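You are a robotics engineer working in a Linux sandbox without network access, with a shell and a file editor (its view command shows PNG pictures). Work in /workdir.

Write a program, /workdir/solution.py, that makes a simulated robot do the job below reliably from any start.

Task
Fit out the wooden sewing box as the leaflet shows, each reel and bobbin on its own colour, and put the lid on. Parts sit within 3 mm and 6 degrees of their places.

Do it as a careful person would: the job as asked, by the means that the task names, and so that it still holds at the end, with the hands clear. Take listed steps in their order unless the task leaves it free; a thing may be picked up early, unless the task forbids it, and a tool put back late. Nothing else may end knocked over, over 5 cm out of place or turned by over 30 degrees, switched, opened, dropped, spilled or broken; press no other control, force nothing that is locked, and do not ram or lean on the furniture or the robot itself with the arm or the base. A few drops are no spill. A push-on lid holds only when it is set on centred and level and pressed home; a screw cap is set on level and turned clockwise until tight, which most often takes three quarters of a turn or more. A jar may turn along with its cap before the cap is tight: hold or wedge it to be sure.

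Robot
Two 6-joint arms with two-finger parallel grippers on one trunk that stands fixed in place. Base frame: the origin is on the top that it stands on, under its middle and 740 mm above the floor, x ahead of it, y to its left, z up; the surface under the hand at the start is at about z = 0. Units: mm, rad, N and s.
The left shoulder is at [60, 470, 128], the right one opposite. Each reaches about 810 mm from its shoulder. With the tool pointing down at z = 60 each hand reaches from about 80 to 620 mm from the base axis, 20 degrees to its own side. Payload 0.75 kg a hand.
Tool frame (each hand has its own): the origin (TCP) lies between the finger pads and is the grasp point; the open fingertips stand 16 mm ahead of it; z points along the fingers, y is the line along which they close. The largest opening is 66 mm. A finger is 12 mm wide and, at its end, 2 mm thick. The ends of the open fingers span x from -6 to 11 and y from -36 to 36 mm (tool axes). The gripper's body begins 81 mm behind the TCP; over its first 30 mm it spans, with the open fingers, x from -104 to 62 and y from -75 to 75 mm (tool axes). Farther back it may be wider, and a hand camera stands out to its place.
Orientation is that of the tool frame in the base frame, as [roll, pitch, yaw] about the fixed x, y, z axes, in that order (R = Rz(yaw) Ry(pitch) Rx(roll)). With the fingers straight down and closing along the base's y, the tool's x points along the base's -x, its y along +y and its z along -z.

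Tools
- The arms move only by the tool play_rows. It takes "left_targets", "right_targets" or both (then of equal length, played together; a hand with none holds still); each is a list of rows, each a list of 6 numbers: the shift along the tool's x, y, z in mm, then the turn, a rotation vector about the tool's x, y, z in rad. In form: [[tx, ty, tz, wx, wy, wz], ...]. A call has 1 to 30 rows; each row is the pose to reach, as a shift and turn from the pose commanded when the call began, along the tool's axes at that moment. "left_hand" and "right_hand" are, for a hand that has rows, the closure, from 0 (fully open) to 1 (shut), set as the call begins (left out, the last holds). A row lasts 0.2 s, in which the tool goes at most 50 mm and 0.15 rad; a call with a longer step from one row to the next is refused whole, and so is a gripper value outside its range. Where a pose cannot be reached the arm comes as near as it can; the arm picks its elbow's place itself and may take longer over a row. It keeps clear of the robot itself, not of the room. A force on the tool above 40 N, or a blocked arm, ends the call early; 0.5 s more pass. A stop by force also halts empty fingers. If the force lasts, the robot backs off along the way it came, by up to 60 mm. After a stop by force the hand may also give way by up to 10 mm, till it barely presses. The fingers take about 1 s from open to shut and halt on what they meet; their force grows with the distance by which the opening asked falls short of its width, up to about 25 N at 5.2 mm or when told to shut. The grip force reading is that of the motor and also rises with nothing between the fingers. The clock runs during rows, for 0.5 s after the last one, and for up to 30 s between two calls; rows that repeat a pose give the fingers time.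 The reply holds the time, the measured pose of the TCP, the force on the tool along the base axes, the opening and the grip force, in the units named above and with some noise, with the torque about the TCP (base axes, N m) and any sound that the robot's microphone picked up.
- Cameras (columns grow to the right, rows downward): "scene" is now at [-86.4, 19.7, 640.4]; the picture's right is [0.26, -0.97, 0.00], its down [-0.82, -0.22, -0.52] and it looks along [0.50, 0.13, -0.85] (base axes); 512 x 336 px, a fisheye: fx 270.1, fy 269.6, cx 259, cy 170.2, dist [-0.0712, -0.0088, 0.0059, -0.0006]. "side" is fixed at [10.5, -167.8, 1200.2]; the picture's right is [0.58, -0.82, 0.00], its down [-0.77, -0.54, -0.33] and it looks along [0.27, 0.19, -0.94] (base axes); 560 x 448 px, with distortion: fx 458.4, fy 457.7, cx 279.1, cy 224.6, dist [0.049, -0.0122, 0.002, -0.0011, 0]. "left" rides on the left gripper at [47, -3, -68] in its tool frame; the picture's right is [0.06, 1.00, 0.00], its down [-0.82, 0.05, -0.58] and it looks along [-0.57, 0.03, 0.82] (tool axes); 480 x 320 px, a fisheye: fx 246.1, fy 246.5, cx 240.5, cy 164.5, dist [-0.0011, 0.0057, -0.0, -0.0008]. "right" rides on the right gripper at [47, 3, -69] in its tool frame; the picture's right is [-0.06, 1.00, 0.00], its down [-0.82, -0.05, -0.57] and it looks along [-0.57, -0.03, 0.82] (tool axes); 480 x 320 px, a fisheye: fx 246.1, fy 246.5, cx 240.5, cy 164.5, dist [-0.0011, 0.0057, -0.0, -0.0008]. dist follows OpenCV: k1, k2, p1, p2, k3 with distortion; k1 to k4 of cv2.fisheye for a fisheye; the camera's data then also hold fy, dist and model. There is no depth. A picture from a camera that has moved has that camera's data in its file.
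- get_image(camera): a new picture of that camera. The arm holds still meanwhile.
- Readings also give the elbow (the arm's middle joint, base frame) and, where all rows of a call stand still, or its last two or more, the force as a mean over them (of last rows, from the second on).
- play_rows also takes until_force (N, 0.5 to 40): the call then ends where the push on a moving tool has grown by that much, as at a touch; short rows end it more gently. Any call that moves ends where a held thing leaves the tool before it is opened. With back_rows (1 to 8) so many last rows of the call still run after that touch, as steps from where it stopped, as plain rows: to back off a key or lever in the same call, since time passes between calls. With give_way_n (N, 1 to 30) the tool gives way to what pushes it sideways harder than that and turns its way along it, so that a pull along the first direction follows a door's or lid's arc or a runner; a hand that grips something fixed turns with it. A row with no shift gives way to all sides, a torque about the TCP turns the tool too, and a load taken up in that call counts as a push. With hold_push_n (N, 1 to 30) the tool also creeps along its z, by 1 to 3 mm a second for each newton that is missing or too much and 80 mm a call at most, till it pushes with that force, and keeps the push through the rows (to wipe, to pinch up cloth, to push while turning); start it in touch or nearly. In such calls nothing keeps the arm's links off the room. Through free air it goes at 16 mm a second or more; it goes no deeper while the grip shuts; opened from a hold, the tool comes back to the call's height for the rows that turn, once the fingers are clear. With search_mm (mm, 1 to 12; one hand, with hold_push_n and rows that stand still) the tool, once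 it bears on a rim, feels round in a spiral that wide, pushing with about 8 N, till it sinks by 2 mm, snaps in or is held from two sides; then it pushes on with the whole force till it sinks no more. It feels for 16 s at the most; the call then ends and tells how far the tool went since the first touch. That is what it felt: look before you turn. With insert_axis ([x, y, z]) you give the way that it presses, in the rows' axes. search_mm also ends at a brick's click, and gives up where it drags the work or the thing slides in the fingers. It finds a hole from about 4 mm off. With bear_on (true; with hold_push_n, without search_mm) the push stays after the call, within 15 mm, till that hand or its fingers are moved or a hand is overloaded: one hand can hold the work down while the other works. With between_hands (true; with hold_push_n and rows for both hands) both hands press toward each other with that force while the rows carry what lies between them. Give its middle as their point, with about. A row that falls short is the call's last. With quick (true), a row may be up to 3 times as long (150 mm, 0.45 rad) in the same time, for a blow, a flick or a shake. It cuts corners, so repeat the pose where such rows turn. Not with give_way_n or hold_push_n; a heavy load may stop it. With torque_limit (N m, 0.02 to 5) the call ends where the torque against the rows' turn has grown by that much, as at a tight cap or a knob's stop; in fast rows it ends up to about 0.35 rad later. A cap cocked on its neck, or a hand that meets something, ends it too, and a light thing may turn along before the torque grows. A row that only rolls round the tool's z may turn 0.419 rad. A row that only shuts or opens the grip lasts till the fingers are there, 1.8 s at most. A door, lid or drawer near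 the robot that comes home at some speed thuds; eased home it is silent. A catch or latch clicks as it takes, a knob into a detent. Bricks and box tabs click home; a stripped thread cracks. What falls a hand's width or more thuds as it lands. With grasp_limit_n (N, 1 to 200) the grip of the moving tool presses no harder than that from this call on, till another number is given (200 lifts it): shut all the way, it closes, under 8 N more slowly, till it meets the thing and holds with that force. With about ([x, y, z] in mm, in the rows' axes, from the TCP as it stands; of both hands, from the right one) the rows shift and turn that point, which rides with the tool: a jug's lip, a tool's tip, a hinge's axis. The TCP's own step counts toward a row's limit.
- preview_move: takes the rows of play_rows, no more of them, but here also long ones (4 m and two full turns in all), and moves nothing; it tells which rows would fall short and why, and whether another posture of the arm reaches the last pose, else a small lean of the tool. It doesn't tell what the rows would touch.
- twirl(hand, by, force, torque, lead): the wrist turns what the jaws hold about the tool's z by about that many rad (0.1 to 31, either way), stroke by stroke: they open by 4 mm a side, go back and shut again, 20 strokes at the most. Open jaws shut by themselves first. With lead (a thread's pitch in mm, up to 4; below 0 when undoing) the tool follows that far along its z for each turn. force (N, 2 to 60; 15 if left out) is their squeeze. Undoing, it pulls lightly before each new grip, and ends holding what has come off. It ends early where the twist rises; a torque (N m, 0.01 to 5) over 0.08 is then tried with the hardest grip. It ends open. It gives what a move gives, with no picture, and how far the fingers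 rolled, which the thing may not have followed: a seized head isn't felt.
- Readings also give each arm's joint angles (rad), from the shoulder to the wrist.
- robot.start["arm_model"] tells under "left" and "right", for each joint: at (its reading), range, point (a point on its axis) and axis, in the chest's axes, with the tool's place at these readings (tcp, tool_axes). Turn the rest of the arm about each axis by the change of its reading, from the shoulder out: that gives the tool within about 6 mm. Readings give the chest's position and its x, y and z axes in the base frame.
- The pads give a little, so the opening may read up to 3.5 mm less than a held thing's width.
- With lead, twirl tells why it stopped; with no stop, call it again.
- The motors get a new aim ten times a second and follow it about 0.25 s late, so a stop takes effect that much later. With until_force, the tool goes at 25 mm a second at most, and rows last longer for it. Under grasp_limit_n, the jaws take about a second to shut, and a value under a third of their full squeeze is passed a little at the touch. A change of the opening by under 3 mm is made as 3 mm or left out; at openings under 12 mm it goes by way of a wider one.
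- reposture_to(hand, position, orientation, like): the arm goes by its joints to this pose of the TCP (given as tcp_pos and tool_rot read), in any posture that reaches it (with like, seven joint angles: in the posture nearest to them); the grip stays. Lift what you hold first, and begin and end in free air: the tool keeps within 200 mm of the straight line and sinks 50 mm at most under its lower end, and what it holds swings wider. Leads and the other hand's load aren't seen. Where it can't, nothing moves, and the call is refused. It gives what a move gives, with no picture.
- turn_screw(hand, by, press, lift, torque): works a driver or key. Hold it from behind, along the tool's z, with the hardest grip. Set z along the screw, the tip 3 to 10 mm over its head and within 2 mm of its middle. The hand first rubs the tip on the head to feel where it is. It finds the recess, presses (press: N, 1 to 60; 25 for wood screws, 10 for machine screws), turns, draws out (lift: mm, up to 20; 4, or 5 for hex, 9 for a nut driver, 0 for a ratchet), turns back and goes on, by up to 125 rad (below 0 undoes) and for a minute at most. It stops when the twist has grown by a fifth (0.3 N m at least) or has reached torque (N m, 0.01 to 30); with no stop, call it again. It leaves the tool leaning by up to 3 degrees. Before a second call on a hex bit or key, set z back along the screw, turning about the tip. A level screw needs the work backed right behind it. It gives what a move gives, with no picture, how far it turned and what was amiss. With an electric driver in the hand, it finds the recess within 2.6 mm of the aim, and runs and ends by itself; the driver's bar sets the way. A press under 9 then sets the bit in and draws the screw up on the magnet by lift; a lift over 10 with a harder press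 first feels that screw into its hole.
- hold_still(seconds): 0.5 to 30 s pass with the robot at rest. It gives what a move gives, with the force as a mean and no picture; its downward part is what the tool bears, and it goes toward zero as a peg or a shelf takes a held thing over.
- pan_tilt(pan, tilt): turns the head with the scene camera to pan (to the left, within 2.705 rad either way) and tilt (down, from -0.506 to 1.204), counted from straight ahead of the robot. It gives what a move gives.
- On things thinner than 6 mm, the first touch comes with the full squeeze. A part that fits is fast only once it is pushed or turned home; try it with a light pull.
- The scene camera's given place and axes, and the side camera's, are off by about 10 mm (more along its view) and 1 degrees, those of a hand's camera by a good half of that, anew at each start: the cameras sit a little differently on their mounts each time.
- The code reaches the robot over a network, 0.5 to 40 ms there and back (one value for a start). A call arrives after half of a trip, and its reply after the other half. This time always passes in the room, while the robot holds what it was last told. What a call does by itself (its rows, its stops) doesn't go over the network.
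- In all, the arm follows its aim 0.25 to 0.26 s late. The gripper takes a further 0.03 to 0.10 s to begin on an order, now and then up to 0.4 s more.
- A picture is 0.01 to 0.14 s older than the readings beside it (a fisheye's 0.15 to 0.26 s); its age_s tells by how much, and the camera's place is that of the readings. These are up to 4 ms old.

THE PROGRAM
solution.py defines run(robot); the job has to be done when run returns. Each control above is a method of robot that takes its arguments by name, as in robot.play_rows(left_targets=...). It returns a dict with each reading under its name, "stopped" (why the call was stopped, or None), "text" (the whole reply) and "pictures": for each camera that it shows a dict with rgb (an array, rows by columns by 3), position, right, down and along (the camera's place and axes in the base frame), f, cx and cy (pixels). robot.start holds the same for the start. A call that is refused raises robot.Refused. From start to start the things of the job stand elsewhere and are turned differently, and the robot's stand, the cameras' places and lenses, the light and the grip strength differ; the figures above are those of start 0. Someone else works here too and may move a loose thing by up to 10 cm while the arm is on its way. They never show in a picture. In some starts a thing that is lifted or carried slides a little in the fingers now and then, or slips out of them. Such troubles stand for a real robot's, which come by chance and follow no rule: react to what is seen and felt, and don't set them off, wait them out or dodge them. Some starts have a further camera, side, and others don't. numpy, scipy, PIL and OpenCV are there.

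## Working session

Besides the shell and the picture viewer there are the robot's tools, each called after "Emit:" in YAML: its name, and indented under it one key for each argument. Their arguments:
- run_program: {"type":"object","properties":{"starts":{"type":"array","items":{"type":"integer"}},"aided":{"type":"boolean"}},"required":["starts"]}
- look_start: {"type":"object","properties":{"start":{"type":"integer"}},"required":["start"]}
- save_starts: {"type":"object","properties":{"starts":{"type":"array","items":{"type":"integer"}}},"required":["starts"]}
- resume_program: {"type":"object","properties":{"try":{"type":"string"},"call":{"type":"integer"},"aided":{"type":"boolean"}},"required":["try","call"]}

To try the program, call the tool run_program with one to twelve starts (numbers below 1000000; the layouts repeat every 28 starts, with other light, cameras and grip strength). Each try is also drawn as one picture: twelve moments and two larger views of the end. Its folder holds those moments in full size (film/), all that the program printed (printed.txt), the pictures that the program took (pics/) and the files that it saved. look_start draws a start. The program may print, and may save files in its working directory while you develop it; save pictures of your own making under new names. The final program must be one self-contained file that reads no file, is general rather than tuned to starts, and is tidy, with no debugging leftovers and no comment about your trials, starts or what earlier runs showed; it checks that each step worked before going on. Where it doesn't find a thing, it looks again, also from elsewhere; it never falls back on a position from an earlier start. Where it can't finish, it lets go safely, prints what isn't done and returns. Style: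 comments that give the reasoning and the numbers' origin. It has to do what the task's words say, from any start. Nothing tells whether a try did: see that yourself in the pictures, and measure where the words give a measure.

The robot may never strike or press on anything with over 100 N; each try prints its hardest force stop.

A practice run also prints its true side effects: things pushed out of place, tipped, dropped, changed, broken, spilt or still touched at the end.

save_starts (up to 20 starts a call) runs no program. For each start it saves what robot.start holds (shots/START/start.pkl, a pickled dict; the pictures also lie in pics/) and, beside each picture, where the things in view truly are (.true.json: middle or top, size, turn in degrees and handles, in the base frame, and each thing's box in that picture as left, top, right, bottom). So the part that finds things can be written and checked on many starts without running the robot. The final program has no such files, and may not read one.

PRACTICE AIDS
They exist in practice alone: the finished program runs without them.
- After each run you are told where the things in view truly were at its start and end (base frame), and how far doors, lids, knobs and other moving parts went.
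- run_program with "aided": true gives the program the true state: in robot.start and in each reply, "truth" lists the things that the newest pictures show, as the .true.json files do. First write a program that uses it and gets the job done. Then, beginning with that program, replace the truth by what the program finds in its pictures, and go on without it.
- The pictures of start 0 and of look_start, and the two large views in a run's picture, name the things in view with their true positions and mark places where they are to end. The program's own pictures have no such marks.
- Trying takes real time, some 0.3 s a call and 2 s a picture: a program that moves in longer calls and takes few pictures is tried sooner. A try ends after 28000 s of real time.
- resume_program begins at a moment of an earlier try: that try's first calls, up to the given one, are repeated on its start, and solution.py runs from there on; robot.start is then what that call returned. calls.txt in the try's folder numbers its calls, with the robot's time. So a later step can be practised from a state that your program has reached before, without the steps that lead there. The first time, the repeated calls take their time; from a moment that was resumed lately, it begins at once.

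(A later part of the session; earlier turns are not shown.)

```bash
cd /workdir; cat src/a_geom.py src/b_shape.py
```

```text
import copy

import cv2
import numpy as np
from scipy.optimize import least_squares
from scipy.spatial.transform import Rotation

# ----------------------------------------------------------------------------------------------
# Poses (4 x 4 matrices, mm and rad) and cameras
# ----------------------------------------------------------------------------------------------
UP = np.array([0.0, 0.0, 1.0])
DEG = np.pi / 180
norm = np.linalg.norm


def unit(v):
    return v / np.maximum(norm(v, axis=-1, keepdims=True), 1e-12)


def wrap(angle, period=2 * np.pi):
    return (angle + period / 2) % period - period / 2


def rot(w):
    return cv2.Rodrigues(np.array(w, float))[0]


def rotvec(R):
    return Rotation.from_matrix(R[:3, :3]).as_rotvec()


def pose(p=(0, 0, 0), R=None):
    T = np.eye(4)
    T[:3, 3] = p
    if R is not None:
        T[:3, :3] = R
    return T


def flat_pose(x, y, z=0.0, yaw=0.0):
    return pose((x, y, z), rot((0, 0, yaw)))


def inv(T):
    return pose(-T[:3, :3].T @ T[:3, 3], T[:3, :3].T)


def apply(T, P):
    return np.asarray(P, float) @ T[:3, :3].T + T[:3, 3]


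def step(T, d):
    """T shifted by d[:3] and turned by d[3:] about its own origin, along the outer axes."""
    return pose(T[:3, 3] + d[:3], rot(d[3:]) @ T[:3, :3])


def gap(A, B):
    """The d for which step(B, d) is A."""
    return np.r_[A[:3, 3] - B[:3, 3], rotvec(A[:3, :3] @ B[:3, :3].T)]


def shifted(T, v):
    return pose(T[:3, 3] + v, T[:3, :3])


def raised(T, dz):
    return shifted(T, UP * dz)


def heading(T):
    return np.arctan2(T[1, 0], T[0, 0])


def lean(T):
    return np.arccos(np.clip(T[2, 2], -1, 1))


def skew(v):
    return np.array([[0, -v[2], v[1]], [v[2], 0, -v[0]], [-v[1], v[0], 0]])


class View:
    """One picture of a fisheye camera, with the best knowledge T of where the camera was."""

    def __init__(self, picture):
        self.rgb = np.asarray(picture["rgb"])
        self.h, self.w = self.rgb.shape[:2]
        self.focal = np.array([picture["f"], picture["fy"]], float)
        self.f = self.focal[0]
        self.centre = np.array([picture["cx"], picture["cy"]], float)
        self.dist = np.array(picture["dist"], float)
        u, _, vt = np.linalg.svd(np.stack([picture[k] for k in ("right", "down", "along")], 1))
        self.T = pose(picture["position"], u @ vt)
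        self.box_seen = None
        self.smooth = cv2.GaussianBlur(self.rgb.astype(np.float32), (0, 0), 0.6)
        # The lens's image circle ends about 1.1 rad off the axis.
        rows, cols = np.mgrid[:self.h, :self.w]
        self.free = np.hypot(cols - self.centre[0], rows - self.centre[1]) < 1.07 * self.bend(1.07) * self.f

    def bend(self, angle):
        a2, k = angle * angle, self.dist
        return 1 + a2 * (k[0] + a2 * (k[1] + a2 * (k[2] + a2 * k[3])))

    def pixels(self, Q):
        """Pixels of points given in the camera's own axes."""
        r = np.maximum(np.hypot(Q[..., 0], Q[..., 1]), 1e-9)
        angle = np.minimum(np.arctan2(r, Q[..., 2]), 1.5)
        return Q[..., :2] * (angle * self.bend(angle) / r)[..., None] * self.focal + self.centre

    def project(self, P):
        return self.pixels(apply(inv(self.T), P))

    def rays(self, uv):
        """Unit rays of pixels, in the camera's own axes."""
        xy = (np.asarray(uv, float) - self.centre) / self.focal
        r = np.maximum(norm(xy, axis=-1), 1e-9)
        angle = r
        for _ in range(6):
            angle = r / self.bend(angle)
        return np.concatenate([xy * (np.sin(angle) / r)[..., None], np.cos(angle)[..., None]], -1)

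    def on_level(self, uv, z):
        """Where the rays of pixels meet the level z."""
        d = self.rays(uv) @ self.T[:3, :3].T
        return self.T[:3, 3] + d * ((z - self.T[2, 3]) / np.minimum(d[..., 2:], -1e-3))

    def sees(self, uv, margin=2):
        """Which pixels lie in the picture and are not hidden by the robot."""
        col, row = np.round(uv[..., 0]).astype(int), np.round(uv[..., 1]).astype(int)
        inside = (col >= margin) & (col < self.w - margin) & (row >= margin) & (row < self.h - margin)
        return inside & self.free[np.clip(row, 0, self.h - 1), np.clip(col, 0, self.w - 1)]

    def sample(self, uv, image=None):
        """Values of the picture at pixels (an array of at most 32000 x 32000 x 2)."""
        image = self.smooth if image is None else image
        uv = uv.astype(np.float32)
        if uv.ndim == 2:
            return self.sample(uv[None], image)[0]
        return cv2.remap(image, uv[..., 0], uv[..., 1], cv2.INTER_LINEAR, borderMode=cv2.BORDER_REPLICATE)


# ----------------------------------------------------------------------------------------------
# Shapes: things made of blocks and turned parts, which can be ray-cast and have edges
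# ----------------------------------------------------------------------------------------------
# Colours of upward faces as the cameras show them where the table top reads TABLE. Only their
# ratios are used, so that brightness and colour cast drop out.
TABLE = (190, 180, 155)
WOOD = (182, 142, 90)
FELT = (130, 118, 91)
DIM = (70, 46, 20)
PAPER = (200, 185, 155)
BRASS = (160, 112, 30)
BLACK = (32, 30, 28)


class Shape:
    def __init__(self):
        self.blocks, self.segments, self.lines, self.rims = [], [], [], []
        self.solids, self.fixed, self.shiny = [], {}, False

    def solid(self, x, y, z, radius=0.0):
        """Room that the hands must keep out of: a block, grown sideways by radius."""
        self.solids.append([*np.mean([x, y, z], 1), *np.ptp([x, y, z], axis=1) / 2, radius])
        return self

    def post(self, x, y, z, radius):
        return self.solid((x, x), (y, y), z, radius)

    def block(self, x, y, z, colour, shade=0.6, edges=True):
        """A block over the ranges x, y, z; its sides are darker than its top by shade."""
        self.blocks.append([x[0], y[0], z[0], x[1], y[1], z[1], *colour, shade])
        if edges:
            for a in (0, 1):
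                for b in (0, 1):
                    self.line((x[0], y[a], z[b]), (x[1], y[a], z[b]))
                    self.line((x[a], y[0], z[b]), (x[a], y[1], z[b]))
                    self.line((x[a], y[b], z[0]), (x[a], y[b], z[1]))
        return self

    def line(self, a, b):
        self.lines.append([*a, *b])

    def turned(self, x, y, profile, colour, shade=0.6):
        """The surface that the (radius, z) points sweep about an upright axis through x, y."""
        for a, b in zip(profile, profile[1:]):
            self.segments.append([x, y, *a, *b, *colour, shade])
        for r, z in profile:
            if r > 0 and [x, y, r, z] not in self.rims:
                self.rims.append([x, y, r, z])
        return self

    def cast(self, eye, d):
        """Distance, colour and normal where rays from eye along d first meet the shape."""
        n = len(d)
        best, look, normal = np.full(n, np.inf), np.zeros((n, 4)), np.zeros((n, 3))
        every = np.arange(n)
        d = np.where(np.abs(d) < 1e-9, 1e-9, d)
        if self.blocks:
            B = np.array(self.blocks, float)
            enter, leave = [], []
            for k in range(3):
                a, b = (B[:, k] - eye[k]) / d[:, k:k + 1], (B[:, k + 3] - eye[k]) / d[:, k:k + 1]
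                enter.append(np.minimum(a, b))
                leave.append(np.maximum(a, b))
            t = np.maximum(np.maximum(enter[0], enter[1]), enter[2])
            t = np.where((t <= np.minimum(np.minimum(leave[0], leave[1]), leave[2])) & (t > 0), t, np.inf)
            i = t.argmin(1)
            axis = np.stack([e[every, i] for e in enter], 1).argmax(1)
            best, look = t[every, i], B[i, 6:]
            normal[every, axis] = -np.sign(d[every, axis])
        for x, y, segments, middle, reach in self.lathes():
            o = eye - (x, y, 0)
            to_middle = UP * middle - o
            near = np.flatnonzero(to_middle @ to_middle - (d @ to_middle) ** 2 < reach ** 2)
            if not len(near):
                continue
            e = d[near]
            dd, od, oo = (e[:, :2] ** 2).sum(1)[:, None], (e[:, :2] @ o[:2])[:, None], o[:2] @ o[:2]
            r0, z0, r1, z1 = segments[:, 2:6].T
            level = np.abs(z1 - z0) < 1e-6
            slope = (r1 - r0) / np.where(level, 1, z1 - z0)
            r_eye, dz = r0 + slope * (o[2] - z0), e[:, 2:]
            a, b, c = dd - (slope * dz) ** 2, od - r_eye * slope * dz, oo - r_eye ** 2
            root = np.sqrt(np.maximum(b * b - a * c, 0))
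            t = np.full(a.shape, np.inf)
            for sign in (-1, 1):
                s = (-b + sign * root) / np.where(np.abs(a) < 1e-12, 1e-12, a)
                z = o[2] + s * dz
                t = np.where((root > 0) & (s > 0) & (s < t) & ((z - z0) * (z - z1) <= 0) & ~level, s, t)
            s = (z0 - o[2]) / dz
            rr = oo + 2 * s * od + s * s * dd
            t = np.where(level & (s > 0) & ((rr - r0 ** 2) * (rr - r1 ** 2) <= 0), s, t)
            i = t.argmin(1)
            t = t[np.arange(len(near)), i]
            hit = t < best[near]
            i, t, e, near = i[hit], t[hit], e[hit], near[hit]
            out = unit((o + e * t[:, None])[:, :2])
            m = unit(np.c_[out * (z1 - z0)[i, None], (r0 - r1)[i]])
            best[near], look[near] = t, segments[i, 6:]
            normal[near] = -m * np.sign((m * e).sum(1))[:, None]
        return best, look, normal

    def ball(self):
        """The middle and radius of a ball round all that can be seen of the shape."""
        if not hasattr(self, "bounds"):
            P = [b[k:k + 3] for b in self.blocks for k in (0, 3)]
            P += [(x + k * r, y + k * r, z) for x, y, r, z in self.rims for k in (-1, 1)]
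            self.bounds = (np.min(P, 0) + np.max(P, 0)) / 2, norm(np.ptp(P, axis=0)) / 2 + 2
        return self.bounds

    def lathes(self):
        """The turned segments by axis, with a ball round each group to skip rays that miss it."""
        if not hasattr(self, "groups"):
            S, self.groups = np.array(self.segments, float).reshape(-1, 10), []
            for x, y in np.unique(S[:, :2], axis=0):
                G = S[(S[:, 0] == x) & (S[:, 1] == y)]
                z = G[:, [3, 5]]
                reach = np.hypot(G[:, [2, 4]].max(), np.ptp(z) / 2) + 0.1
                self.groups.append((x, y, G, (z.min() + z.max()) / 2, reach))
        return self.groups

    def edges(self, eye, spacing):
        """Points and tangents of all sharp edges, and of the outlines of turned parts from eye."""
        if spacing not in self.fixed:
            P, D = [np.zeros((0, 3))], [np.zeros((0, 3))]
            for line in np.array(self.lines, float):
                a, b = line[:3], line[3:]
                n = int(norm(b - a) / (1.5 * spacing))
                P.append(a + np.outer((np.arange(n) + 0.5) / max(n, 1), b - a))
                D.append(np.tile(unit(b - a), (n, 1)))
            for x, y, r, z in self.rims:
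                n = max(8, int(2 * np.pi * r / spacing))
                c, s = np.cos(np.arange(n) * 2 * np.pi / n), np.sin(np.arange(n) * 2 * np.pi / n)
                P.append(np.c_[x + r * c, y + r * s, np.full(n, z)])
                D.append(np.c_[-s, c, np.zeros(n)])
            self.fixed[spacing] = np.vstack(P), np.vstack(D)
        P, D = [[a] for a in self.fixed[spacing]]
        for x, y, r0, z0, r1, z1, *_ in self.segments:
            if z1 == z0:
                continue
            away, toward = np.hypot(eye[0] - x, eye[1] - y), np.arctan2(eye[1] - y, eye[0] - x)
            cos = (r0 + (r1 - r0) / (z1 - z0) * (eye[2] - z0)) / max(away, 1e-6)
            if abs(cos) >= 1:
                continue
            n = max(1, int(np.hypot(r1 - r0, z1 - z0) / spacing))
            for angle in (toward + np.arccos(cos), toward - np.arccos(cos)):
                c, s = np.cos(angle), np.sin(angle)
                a, b = np.array([x + r0 * c, y + r0 * s, z0]), np.array([x + r1 * c, y + r1 * s, z1])
                P.append(a + np.outer((np.arange(n) + 0.5) / n, b - a))
                D.append(np.tile(unit(b - a), (n, 1)))
        return np.vstack(P), np.vstack(D)


def cast(scene, eye, d):
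    """Distance, shaded colour and index (-1: the table) of what rays meet in [(shape, pose), ...]."""
    best = np.where(d[:, 2] < -1e-3, -eye[2] / np.minimum(d[:, 2], -1e-3), 1e4)
    colour, which = np.tile(np.array(TABLE, float), (len(d), 1)), np.full(len(d), -1)
    for i, (shape, T) in enumerate(scene):
        middle, radius = shape.ball()
        to_middle = apply(T, middle) - eye
        near = np.flatnonzero(to_middle @ to_middle - (d @ to_middle) ** 2 < radius ** 2)
        if len(near):
            t, look, normal = shape.cast(apply(inv(T), eye), d[near] @ T[:3, :3])
            hit = t < best[near]
            facing_up = np.clip(normal[hit] @ T[2, :3], 0, 1)[:, None]
            colour[near[hit]] = look[hit, :3] * (look[hit, 3:] + (1 - look[hit, 3:]) * facing_up)
            best[near[hit]], which[near[hit]] = t[hit], i
    return best, colour, which
```

```bash
cd /workdir; cat src/c_fit.py src/d_chain.py src/e_things.py
```

```text
# ----------------------------------------------------------------------------------------------
# Fitting a shape's edges to a picture
# ----------------------------------------------------------------------------------------------
# Brightness and two colour differences of log RGB. Shadows change only the first, so it counts less.
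OPPONENT = np.array([[0.2, 0.2, 0.2], [0.9, -0.9, 0.0], [0.45, 0.45, -0.9]]).T


def tone(rgb):
    return np.log(np.asarray(rgb, np.float32) + 12) @ OPPONENT


class Edges:
    """Points P with tangents D on a thing's edges, and the change of tone expected across each.

    A shiny thing mirrors what is round it, so that any clear change will do for its edges."""

    def __init__(self, view, P, D, change, shiny=False):
        self.view, self.P, self.D, self.change, self.shiny = view, P, D, change, shiny

    def __len__(self):
        return len(self.P)

    def where(self, T):
        uv = self.view.project(apply(T, self.P))
        along = unit(self.view.project(apply(T, self.P + 0.1 * self.D)) - uv)
        return uv, along, along[:, ::-1] * (1, -1)

    def profiles(self, T, reach):
        """Every half pixel across each edge: how fast the picture changes, and how well that suits."""
        uv, along, across = self.where(T)
        s = np.arange(-reach - 1.0, reach + 1.1, 0.5)
        line = uv[:, None] + across[:, None] * s[None, :, None]
        rgb = sum(self.view.sample(line + k * along[:, None]) for k in (-1.0, 0.0, 1.0)) / 3
        slope = rgb[:, 2:] - rgb[:, :-2]
        change = (slope / (rgb[:, 1:-1] + 12)) @ OPPONENT
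        likeness = (unit(change) * unit(self.change)[:, None]).sum(2)
        # The edge lies where the plain values change fastest; the logarithm's peak is off to the dark side.
        strength = norm((slope / (rgb.mean(1, keepdims=True) + 12)) @ OPPONENT, axis=2)
        clear = np.minimum(1, norm(change, axis=2) / (0.1 * norm(self.change, axis=1))[:, None])
        good = np.clip(strength / 0.03 - 0.3, 0, 1) if self.shiny else np.clip((likeness - 0.3) / 0.5, 0, 1) * clear
        return s[1:-1], strength, good * self.view.sees(line[:, 1:-1])

    def measure(self, T, reach):
        """For each edge the normal of the plane through the camera in which it is seen, and a weight."""
        s, strength, good = self.profiles(T, reach)
        inner = strength[:, 1:-1]
        peak = (inner >= strength[:, :-2]) & (inner > strength[:, 2:])
        score = peak * good[:, 1:-1] * np.sqrt(inner) * np.exp(-0.5 * (s[1:-1] / reach) ** 2)
        k, i, found = score.argmax(1) + 1, np.arange(len(self)), score.max(1) > 0
        a, b, c = strength[i, k - 1], strength[i, k], strength[i, k + 1]
        offset = s[k] + 0.25 * (a - c) / np.minimum(a - 2 * b + c, -1e-9) * found
        uv, along, across = self.where(T)
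        uv = uv + across * offset[:, None]
        plane = unit(np.cross(self.view.rays(uv), self.view.rays(uv + along)))
        return plane @ self.view.T[:3, :3].T, found * good[i, k] ** 2

    def misfit(self, T, plane):
        """The edges' distances from their planes in pixels, and how a step of T changes them."""
        P = apply(T, self.P)
        ray = P - self.view.T[:3, 3]
        plane = plane * (self.view.f / norm(ray, axis=1))[:, None]
        return (plane * ray).sum(1), np.c_[plane, np.cross(P - T[:3, 3], plane)]

    def slid(self, T, reach, turns=(0.0,)):
        """T after the slide and turn across the picture, within reach pixels, that suits the edges best."""
        uv, _, across = self.where(T)
        s, strength, good = self.profiles(T, 1.5 * reach)
        good = cv2.GaussianBlur((good * np.minimum(strength / 0.1, 1)).astype(np.float32), (0, 1), 2.5, sigmaY=0.01)
        grid = np.arange(-reach, reach + 0.1, 1.5)
        slides, best = np.stack(np.meshgrid(grid, grid), -1).reshape(-1, 2), (-1, None)
        for turn in turns:
            swing = turn * (uv - uv.mean(0))[:, ::-1] * (1, -1)
            k = np.round((slides @ across.T + (swing * across).sum(1) - s[0]) * 2).astype(int)
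            score = good[np.arange(len(uv)), np.clip(k, 0, len(s) - 1)].mean(1)
            best = max(best, (score.max(), swing + slides[score.argmax()]), key=lambda b: b[0])
        R = Rotation.align_vectors(self.view.rays(uv + best[1]), self.view.rays(uv))[0].as_matrix()
        return self.view.T @ pose(R=R) @ inv(self.view.T) @ T


def visible_edges(view, shape, T, others=(), spacing=2.5):
    """The edges of a shape at T that the view should show clearly, with the others in the way."""
    eye, to_camera = view.T[:3, 3], inv(view.T) @ T
    P, D = shape.edges(apply(inv(T), eye), spacing)
    Q = apply(to_camera, P)
    uv = view.pixels(Q)
    along = view.pixels(apply(to_camera, P + 0.1 * D)) - uv
    # An edge seen nearly end on (under 0.2 of its full size) has no clear direction.
    keep = view.sees(uv, 3) & (norm(along, axis=1) > 0.02 * view.f / norm(Q, axis=1))
    P, D, Q, uv, across = P[keep], D[keep], Q[keep], uv[keep], unit(along[keep])[:, ::-1] * (1, -1)
    scene = [(shape, T), *others]
    keep = cast(scene, eye, unit(Q) @ view.T[:3, :3].T)[0] > norm(Q, axis=1) - 0.7
    P, D, uv, across = P[keep], D[keep], uv[keep], across[keep]
    sides = np.vstack([uv + k * across for k in (-1.6, -0.4, 0.4, 1.6)])
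    _, colour, which = cast(scene, eye, view.rays(sides) @ view.T[:3, :3].T)
    colour, own = tone(colour).reshape(4, -1, 3), (which.reshape(4, -1)[1:3] == 0).any(0)
    change = colour[2] - colour[1]
    # Another edge within 1.6 px would pull this one aside; a change under 0.1 is lost in the grain.
    crowding = norm(colour[0] - colour[1], axis=1) + norm(colour[3] - colour[2], axis=1)
    keep = own & (norm(change, axis=1) > 0.1) & (crowding < 0.6 * norm(change, axis=1))
    keep &= view.sees(uv + 3 * across) & view.sees(uv - 3 * across)
    return Edges(view, P[keep], D[keep], change[keep], shape.shiny)


class Fit:
    """The pose T at which a thing's edges suit the pictures best.

    edges_at(T) lists the Edges in each picture, prior is the information (6 x 6) that the first
    guess carries, and each reach is one round that seeks the edges within so many pixels.
    The result holds the pictures' own information, the number of edges and the share that was met."""

    def __init__(self, edges_at, guess, prior, reaches=(6, 3, 2), begin=None):
        self.T, self.info, self.count, self.share = guess if begin is None else begin, np.zeros((6, 6)), 0, 0.0
        for reach in reaches:
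            seen = [(e, *e.measure(self.T, reach)) for e in edges_at(self.T) if len(e)]
            if not seen:
                self.info, self.count, self.share = np.zeros((6, 6)), 0, 0.0
                return
            good = np.concatenate([w for _, _, w in seen])
            for _ in range(5):
                r, J = (np.concatenate(a) for a in zip(*(e.misfit(self.T, plane) for e, plane, _ in seen)))
                # Cauchy weights. Neighbours share their errors, so each edge counts as good to 1 px only.
                w = good / (1 + (4 * r / reach) ** 2)
                self.info = J.T * w @ J
                pull = J.T @ (w * r) + prior @ gap(self.T, guess)
                self.T = step(self.T, -np.linalg.solve(self.info + prior, pull))
            self.count, self.share = len(r), np.mean((good > 0.3) & (np.abs(r) < 1))


def information(shift, turn):
    """The information of a pose known to so many mm and rad (one number each, or one for each axis)."""
    return np.diag(1 / np.r_[np.ones(3) * shift, np.ones(3) * turn] ** 2)


# ----------------------------------------------------------------------------------------------
# The arms' geometry (from robot.start["arm_model"] and the task's figures)
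# ----------------------------------------------------------------------------------------------
SHOULDER = {"left": np.array([60.0, 470.0, 128.0]), "right": np.array([60.0, -470.0, 128.0])}
ELBOW_OUT, UPPER_ARM, FOREARM, HAND = 59.5, 300.0, 300.0, 199.8
# Of the seven readings the third is idle, and the left arm counts its turns about z the other way.
JOINTS = [0, 1, 3, 4, 5, 6]
SENSE = {"left": np.array([-1, 1, 1, -1, 1, -1]), "right": np.ones(6)}
# The joints' ranges, less a margin for the lead that the aim needs. Past 1.34 rad toward the
# middle the robot holds its waist back for its own safety; the elbow and the wrist stay bent.
RANGE = {"left": np.array([[-1.32, -1.73, 0.36, -2.97, 0.2, -2.97], [1.2, 1.14, 3.0, 2.97, 2.14, 2.97]]),
         "right": np.array([[-1.2, -1.73, 0.36, -2.97, 0.2, -2.97], [1.32, 1.14, 3.0, 2.97, 2.14, 2.97]])}
CAMERA = {"left": pose((47, -3, -68.85), rot((-0.4903, -0.4616, 1.4586))),
          "right": pose((47, 2.9, -68.5), rot((-0.4689, -0.4979, 1.5734)))}


def chain(side, q):
    """The tool's pose, and a point on each joint's axis with that axis."""
    R, p, points, axes = np.eye(3), SHOULDER[side], [], []
    links = ((0, 0, 0), (ELBOW_OUT, 0, UPPER_ARM), (0, 0, FOREARM), (0, 0, 0), (0, 0, 0), (0, 0, HAND))
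    for angle, k, link in zip(q, (2, 1, 1, 2, 1, 2), links):
        points.append(p)
        axes.append(R[:, k])
        R = R @ rot(np.eye(3)[k] * angle)
        p = p + R @ link
    return pose(p, R), np.array(points), np.array(axes)


def jacobian(side, q, point):
    """How a point that rides with the tool shifts, and the tool turns, with each joint."""
    _, points, axes = chain(side, q)
    return np.c_[np.cross(axes, point - points), axes].T


def joints_for(side, T):
    """The elbow-up joint angles for one or many tool poses; NaN where the wrist is out of reach."""
    wrist = T[..., :3, 3] - HAND * T[..., :3, 2] - SHOULDER[side]
    out, high, upper = np.hypot(wrist[..., 0], wrist[..., 1]), wrist[..., 2], np.hypot(ELBOW_OUT, UPPER_ARM)
    cos = (out ** 2 + high ** 2 - upper ** 2 - FOREARM ** 2) / (2 * upper * FOREARM)
    bend, crook = np.arccos(np.where(np.abs(cos) < 1, cos, np.nan)), np.arctan2(ELBOW_OUT, UPPER_ARM)
    waist = np.arctan2(wrist[..., 1], wrist[..., 0])
    shoulder = np.arctan2(out, high) - np.arctan2(FOREARM * np.sin(bend), upper + FOREARM * np.cos(bend)) - crook
    c, s = np.cos(waist)[..., None], np.sin(waist)[..., None]
    x, y, z = c * T[..., 0, :3] + s * T[..., 1, :3], c * T[..., 1, :3] - s * T[..., 0, :3], T[..., 2, :3]
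    c, s = np.cos(shoulder + bend + crook)[..., None], np.sin(shoulder + bend + crook)[..., None]
    x, z = c * x - s * z, s * x + c * z
    return np.stack([waist, shoulder, bend + crook, np.arctan2(y[..., 2], x[..., 2]),
                     np.arccos(np.clip(z[..., 2], -1, 1)), np.arctan2(z[..., 1], -z[..., 0])], -1)


def slack(side, q):
    """How far the joints are from the nearest end of a range; below zero where they are past it."""
    return np.nan_to_num(np.minimum(q - RANGE[side][0], RANGE[side][1] - q).min(-1), nan=-1.0)


def pointing(yaw=0.0, tilt=0.0):
    """The tool's axes: the hand camera looks toward yaw, and the fingers swing that way by tilt."""
    return rot((0, 0, yaw)) @ rot((0, np.pi - tilt, 0))


# ----------------------------------------------------------------------------------------------
# The kit. Sizes in mm, as measured in hand-camera pictures; z = 0 is each thing's underside.
# ----------------------------------------------------------------------------------------------
COLOURS = {"yellow": (200, 160, 45), "green": (72, 114, 65), "blue": (66, 80, 122), "red": (160, 55, 47)}
# Places in the box, as the leaflet shows them: x along it, y toward the side with the reels.
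FLOOR, BLOCK_TOP, POST_TOP, LINER_TOP, RIM = 10.3, 38.0, 29.7, 62.1, 67.7
REEL_PEGS = {"yellow": (-68, 44), "green": (68, 44), "blue": (108, 44), "red": (-108, 44)}
BOBBIN_PINS = {"yellow": (19, 63), "green": (-19, 25), "blue": (19, 25), "red": (-19, 63)}
TAPE_RING, CUSHION_RING, NEEDLE_SOCKET, THIMBLE_POST = (88, -44), (-88, -44), (20, -44), (-20, -44)


def box_shape():
    s, slot = Shape(), 2.15
    s.block((-135, 135), (-91, 91), (2.7, FLOOR), FELT, edges=False).solid((-135, 135), (-91, 91), (0, FLOOR))
    for k in (-1, 1):
        s.block((-140, 140), sorted((k * 90.7, k * 96)), (2.7, RIM), WOOD, 0.5)
        s.block(sorted((k * 134.7, k * 140)), (-90.7, 90.7), (2.7, RIM), WOOD, 0.5)
        for x in ((-134.7, -44 - slot), (-44 + slot, 44 - slot), (44 + slot, 134.7)):
            s.block(x, sorted((k * 86, k * 90.7)), (FLOOR, LINER_TOP), WOOD, 0.5)
        for y in ((-86, -slot), (slot, 86)):
            s.block(sorted((k * 130, k * 134.7)), y, (FLOOR, LINER_TOP), WOOD, 0.5)
        # The slots for the dividers lie in shadow.
        for x in (-44, 44):
            s.block((x - slot, x + slot), sorted((k * 86.1, k * 90.7)), (FLOOR, 59), DIM, 0.5, False)
        s.block(sorted((k * 130.1, k * 134.7)), (-slot, slot), (FLOOR, 59), DIM, 0.5, False)
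        for x, y, top in ((130, 86, LINER_TOP), (135, 91, RIM)):
            s.solid((-140, 140), (k * y, k * 96), (0, top)).solid((k * x, k * 140), (-96, 96), (0, top))
    s.block((-38, 38), (6, 82), (FLOOR, BLOCK_TOP), WOOD, 0.45).solid((-38, 38), (6, 82), (0, BLOCK_TOP))
    for colour, (x, y) in REEL_PEGS.items():
        s.turned(x, y, [(17.1, FLOOR + 0.2), (5.3, FLOOR + 0.2)], COLOURS[colour])
        s.turned(x, y, [(2.8, FLOOR), (2.8, 42.3), (1.6, 43.8), (0, 43.8)], WOOD).post(x, y, (0, 44), 3)
    for colour, (x, y) in BOBBIN_PINS.items():
        s.turned(x, y, [(13.7, BLOCK_TOP + 0.2), (4.3, BLOCK_TOP + 0.2)], COLOURS[colour])
        s.turned(x, y, [(2.3, BLOCK_TOP), (2.3, 50.8), (1.3, 51.8), (0, 51.8)], BRASS).post(x, y, (0, 52), 3)
    for place, inner, outer, top in ((TAPE_RING, 25.35, 29.1, 18.4), (CUSHION_RING, 25.35, 29.1, 18.4),
                                     (NEEDLE_SOCKET, 10.25, 13.45, 30.3)):
        s.turned(*place, [(outer, FLOOR), (outer, top), (inner, top), (inner, FLOOR)], WOOD, 0.45)
        s.post(*place, (0, top), outer)
    s.turned(*THIMBLE_POST, [(11.9, FLOOR), (11.9, POST_TOP), (5, POST_TOP), (5, 46.8), (0, 46.8)], WOOD, 0.5)
    return s.post(*THIMBLE_POST, (0, POST_TOP), 12).post(*THIMBLE_POST, (0, 47), 5)


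def rack_shape():
    s, colour = Shape(), (185, 150, 100)
    s.block((-75, 75), (-48, 48), (0, 8), colour, 0.55).solid((-75, 75), (-48, 48), (0, 8))
    for x in (-55, 55):
        for y in ((-48, -34.4), (-29.6, -2.4), (2.4, 29.6), (34.4, 48)):
            s.block((x - 8, x + 8), y, (8, 26), colour, 0.55)
        s.solid((x - 8, x + 8), (-48, 48), (0, 26))
    return s


def board_shape():
    """The board that the bobbins come on, with its row of pins, row of pegs, post and ring."""
    s, colour = Shape(), (215, 182, 126)
    s.block((-104, 104), (-123, 123), (0, 8), colour, 0.55).solid((-104, 104), (-123, 123), (0, 8))
    for x, y, r, top in [(x, y, 2, top) for x, top in ((8, 24), (71, 22)) for y in (-90, -30, 30, 90)] + [(-61, 27, 3.5, 22)]:
        s.turned(x, y, [(r, 8), (r, top), (0, top)], WOOD, 0.45).post(x, y, (0, top), r + 0.5)
    return s.turned(-62, -22, [(12.7, 8), (12.7, 24), (10.2, 24), (10.2, 8)], WOOD, 0.4).post(-62, -22, (0, 24), 13)


def leaflet_shape():
    """The card, drawn lying flat, with its pictures; LEAFLET_LEAN stands it up, facing along -x."""
    s, dark, pale = Shape(), (115, 85, 50), (165, 135, 105)
    s.block((-208, 208), (4, 305), (-2, 0), PAPER).solid((-208, 208), (0, 305), (-40, 0))
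    for u, v, colour in (((-168, -96), (197, 247), dark), ((-33, 37), (197, 247), pale), ((99, 169), (197, 247), pale),
                         ((-168, -96), (109, 159), pale), ((-64, 69), (102, 163), pale), ((99, 169), (109, 159), pale),
                         ((-168, -98), (21, 72), pale), ((-42, 48), (25, 87), dark), ((86, 186), (16, 84), dark),
                         ((-196, 107), (279, 297), (140, 128, 112))):
        s.block(u, v, (0, 0.01), colour)
    return s


class Part(Shape):
    """A shape that gets picked up and fitted.

    width: between the pads. holds: places (x, z) on it for the pads, the best first.
    entry: how far above its seat it first meets the box, and at what height it is surely in.
    drop: how far above its seat it is let go."""

    def __init__(self, width, height, colour, holds, entry, drop, half_length=0.0):
        super().__init__()
        self.width, self.height, self.holds, self.half_length = width, height, holds, half_length
        self.colour, self.entry, self.drop = colour, entry, drop
        self.round, self.flips = not half_length, False
        if self.round:
            self.post(0, 0, (0, height), width / 2)

    def outline(self, profile, colour, shade=0.6):
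        return self.turned(0, 0, profile, colour, shade)


def reel_shape(colour):
    s = Part(28, 44, colour, [(0, 35), (0, 27)], entry=(33.5, 30), drop=3)
    s.flips = True
    for z, k in ((0, 1), (44, -1)):
        s.outline([(3.25, z), (4.4, z)], WOOD).outline([(4.4, z), (11.3, z)], colour)
        s.outline([(11.3, z), (13.9, z + k * 0.5), (13.9, z + k * 3.05), (12.95, z + k * 3.05)], WOOD, 0.7)
    return s.outline([(3.25, 0), (3.25, 44)], DIM).outline([(12.95, 3.05), (12.95, 40.95)], colour, 0.5)


def bobbin_shape(colour):
    s = Part(20.4, 12, colour, [(0, 10)], entry=(13.8, 9.5), drop=3)
    s.flips = True
    s.outline([(2.9, 12), (10.15, 12), (10.15, 11), (9.65, 11), (9.65, 1), (10.15, 1)], colour, 0.6)
    return s.outline([(10.15, 1), (10.15, 0), (2.9, 0)], colour, 0.4).outline([(2.9, 0), (2.9, 12)], DIM)


def tape_shape():
    s = Part(48.5, 21, (215, 125, 136), [(0, 18.5)], entry=(8.1, 7.5), drop=5.5)
    s.outline([(0, 0), (22, 0), (24.25, 1.7), (24.25, 17.1), (20.8, 20.5), (7.7, 20.5)], s.colour, 0.7)
    return s.outline([(7.7, 20.5), (7.7, 21), (0, 21)], (215, 205, 185))


def needle_case_shape():
    s = Part(17.5, 50.5, (95, 68, 45), [(0, 40), (0, 31)], entry=(20, 15), drop=3)
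    s.outline([(0, 0), (7.3, 0), (8.6, 1.5), (8.6, 31), (8.75, 31)], s.colour, 0.7)
    s.outline([(8.75, 31), (8.75, 34)], BRASS, 0.8)
    return s.outline([(8.75, 34), (8.75, 45.8), (7.3, 49), (0, 50.5)], s.colour, 0.7)


def thimble_shape():
    s = Part(18, 22, (140, 130, 120), [(0, 14)], entry=(17, 11), drop=2)
    s.shiny = True
    s.outline([(8.3, 0), (9.6, 0), (9.5, 2), (6.5, 20.8)], (150, 138, 122), 0.8).outline([(6.5, 20.8), (0, 22)], (195, 187, 172))
    return s.outline([(8.3, 0), (5.5, 20), (0, 20)], (50, 46, 42))


def pincushion_shape():
    s = Part(48.6, 34.5, (145, 47, 44), [(0, 19.5)], entry=(8.1, 7.5), drop=5)
    s.outline([(0, 0), (12, 0), (17.5, 2.5), (21, 5.5), (23, 9), (24.3, 14), (24.3, 18), (23.6, 22), (22, 27),
               (19.5, 30), (16.5, 32), (12, 33.7), (7.1, 34.5)], s.colour, 0.8)
    return s.outline([(7.1, 34.5), (0, 34.5)], (65, 90, 58))


def divider_shape(half_length, notches, notched_above):
    holds = [(x, 36.5) for x in (0, -20, 20, -35, 35, -55, 55, -66, 66) if not notched_above or abs(abs(x) - 44) > 15]
    colour = (185, 150, 100)
    s = Part(4, 44, colour, holds, entry=(57.5, 48), drop=2, half_length=half_length)
    whole, cut = ((0, 22), (22, 44)) if notched_above else ((22, 44), (0, 22))
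    s.block((-half_length, half_length), (-2, 2), whole, colour, 0.55)
    ends = [-half_length, *[x + k * 2.3 for x in notches for k in (-1, 1)], half_length]
    for x in zip(ends[::2], ends[1::2]):
        s.block(x, (-2, 2), cut, colour, 0.55)
    return s.solid((-half_length, half_length), (-2, 2), (0, 44))


def lid_shape():
    colour = (200, 150, 90)
    s = Part(28, 36, colour, [(0, 26)], entry=(6, 2), drop=0, half_length=134)
    for k in (-1, 1):
        s.block((-134, 134), sorted((k * 69.9, k * 89.8)), (0, 7), colour, 0.5)
        s.block(sorted((k * 114, k * 134)), (-69.9, 69.9), (0, 7), colour, 0.5)
    s.block((-11, 11), (-69.9, 69.9), (0, 7), colour, 0.5).solid((-134, 134), (-90, 90), (0, 7)).post(0, 0, (0, 37), 14)
    return s.outline([(7, 7), (7, 13.2), (12.4, 19), (14.1, 24), (13.9, 29), (11.2, 34.2), (0, 36)], (75, 45, 28), 0.8)


BOX, RACK, BOARD, LEAFLET, LID = box_shape(), rack_shape(), board_shape(), leaflet_shape(), lid_shape()
LONG_DIVIDER, SHORT_DIVIDER = divider_shape(133.8, (-44, 44), True), divider_shape(89.8, (0,), False)
LEAFLET_LEAN = pose(R=rot((0, 0, -np.pi / 2)) @ rot((60 * DEG, 0, 0)))


class Thing:
    """A shape in the room at the pose T (None while unknown), perhaps with a seat in the box.

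    score: how well a hand camera's picture last bore that pose out. last: where it was before it went missing."""

    def __init__(self, name, shape, seat=None):
        self.name, self.shape, self.seat = name, shape, seat
        self.T, self.seated, self.score, self.last, self.not_at = None, False, 0.0, None, []

    def lose(self):
        self.last = self.last if self.T is None else self.T
        self.T, self.seated, self.score = None, False, 0.0

    @property
    def middle(self):
        return apply(self.T, (0, 0, self.shape.height / 2))


def kit():
    """The things to fit, in the leaflet's order."""
    things = [Thing("long divider", LONG_DIVIDER, flat_pose(0, 0, FLOOR))]
    things += [Thing("short divider", SHORT_DIVIDER, flat_pose(x, 0, FLOOR, np.pi / 2)) for x in (-44, 44)]
    things += [Thing(c + " reel", reel_shape(COLOURS[c]), flat_pose(*p, FLOOR)) for c, p in REEL_PEGS.items()]
    things += [Thing(c + " bobbin", bobbin_shape(COLOURS[c]), flat_pose(*p, BLOCK_TOP)) for c, p in BOBBIN_PINS.items()]
    return things + [Thing("tape measure", tape_shape(), flat_pose(*TAPE_RING, FLOOR)),
                     Thing("needle case", needle_case_shape(), flat_pose(*NEEDLE_SOCKET, FLOOR)),
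                     Thing("thimble", thimble_shape(), flat_pose(*THIMBLE_POST, POST_TOP)),
                     Thing("pincushion", pincushion_shape(), flat_pose(*CUSHION_RING, FLOOR)),
                     Thing("lid", LID, flat_pose(0, 0, LINER_TOP))]
```

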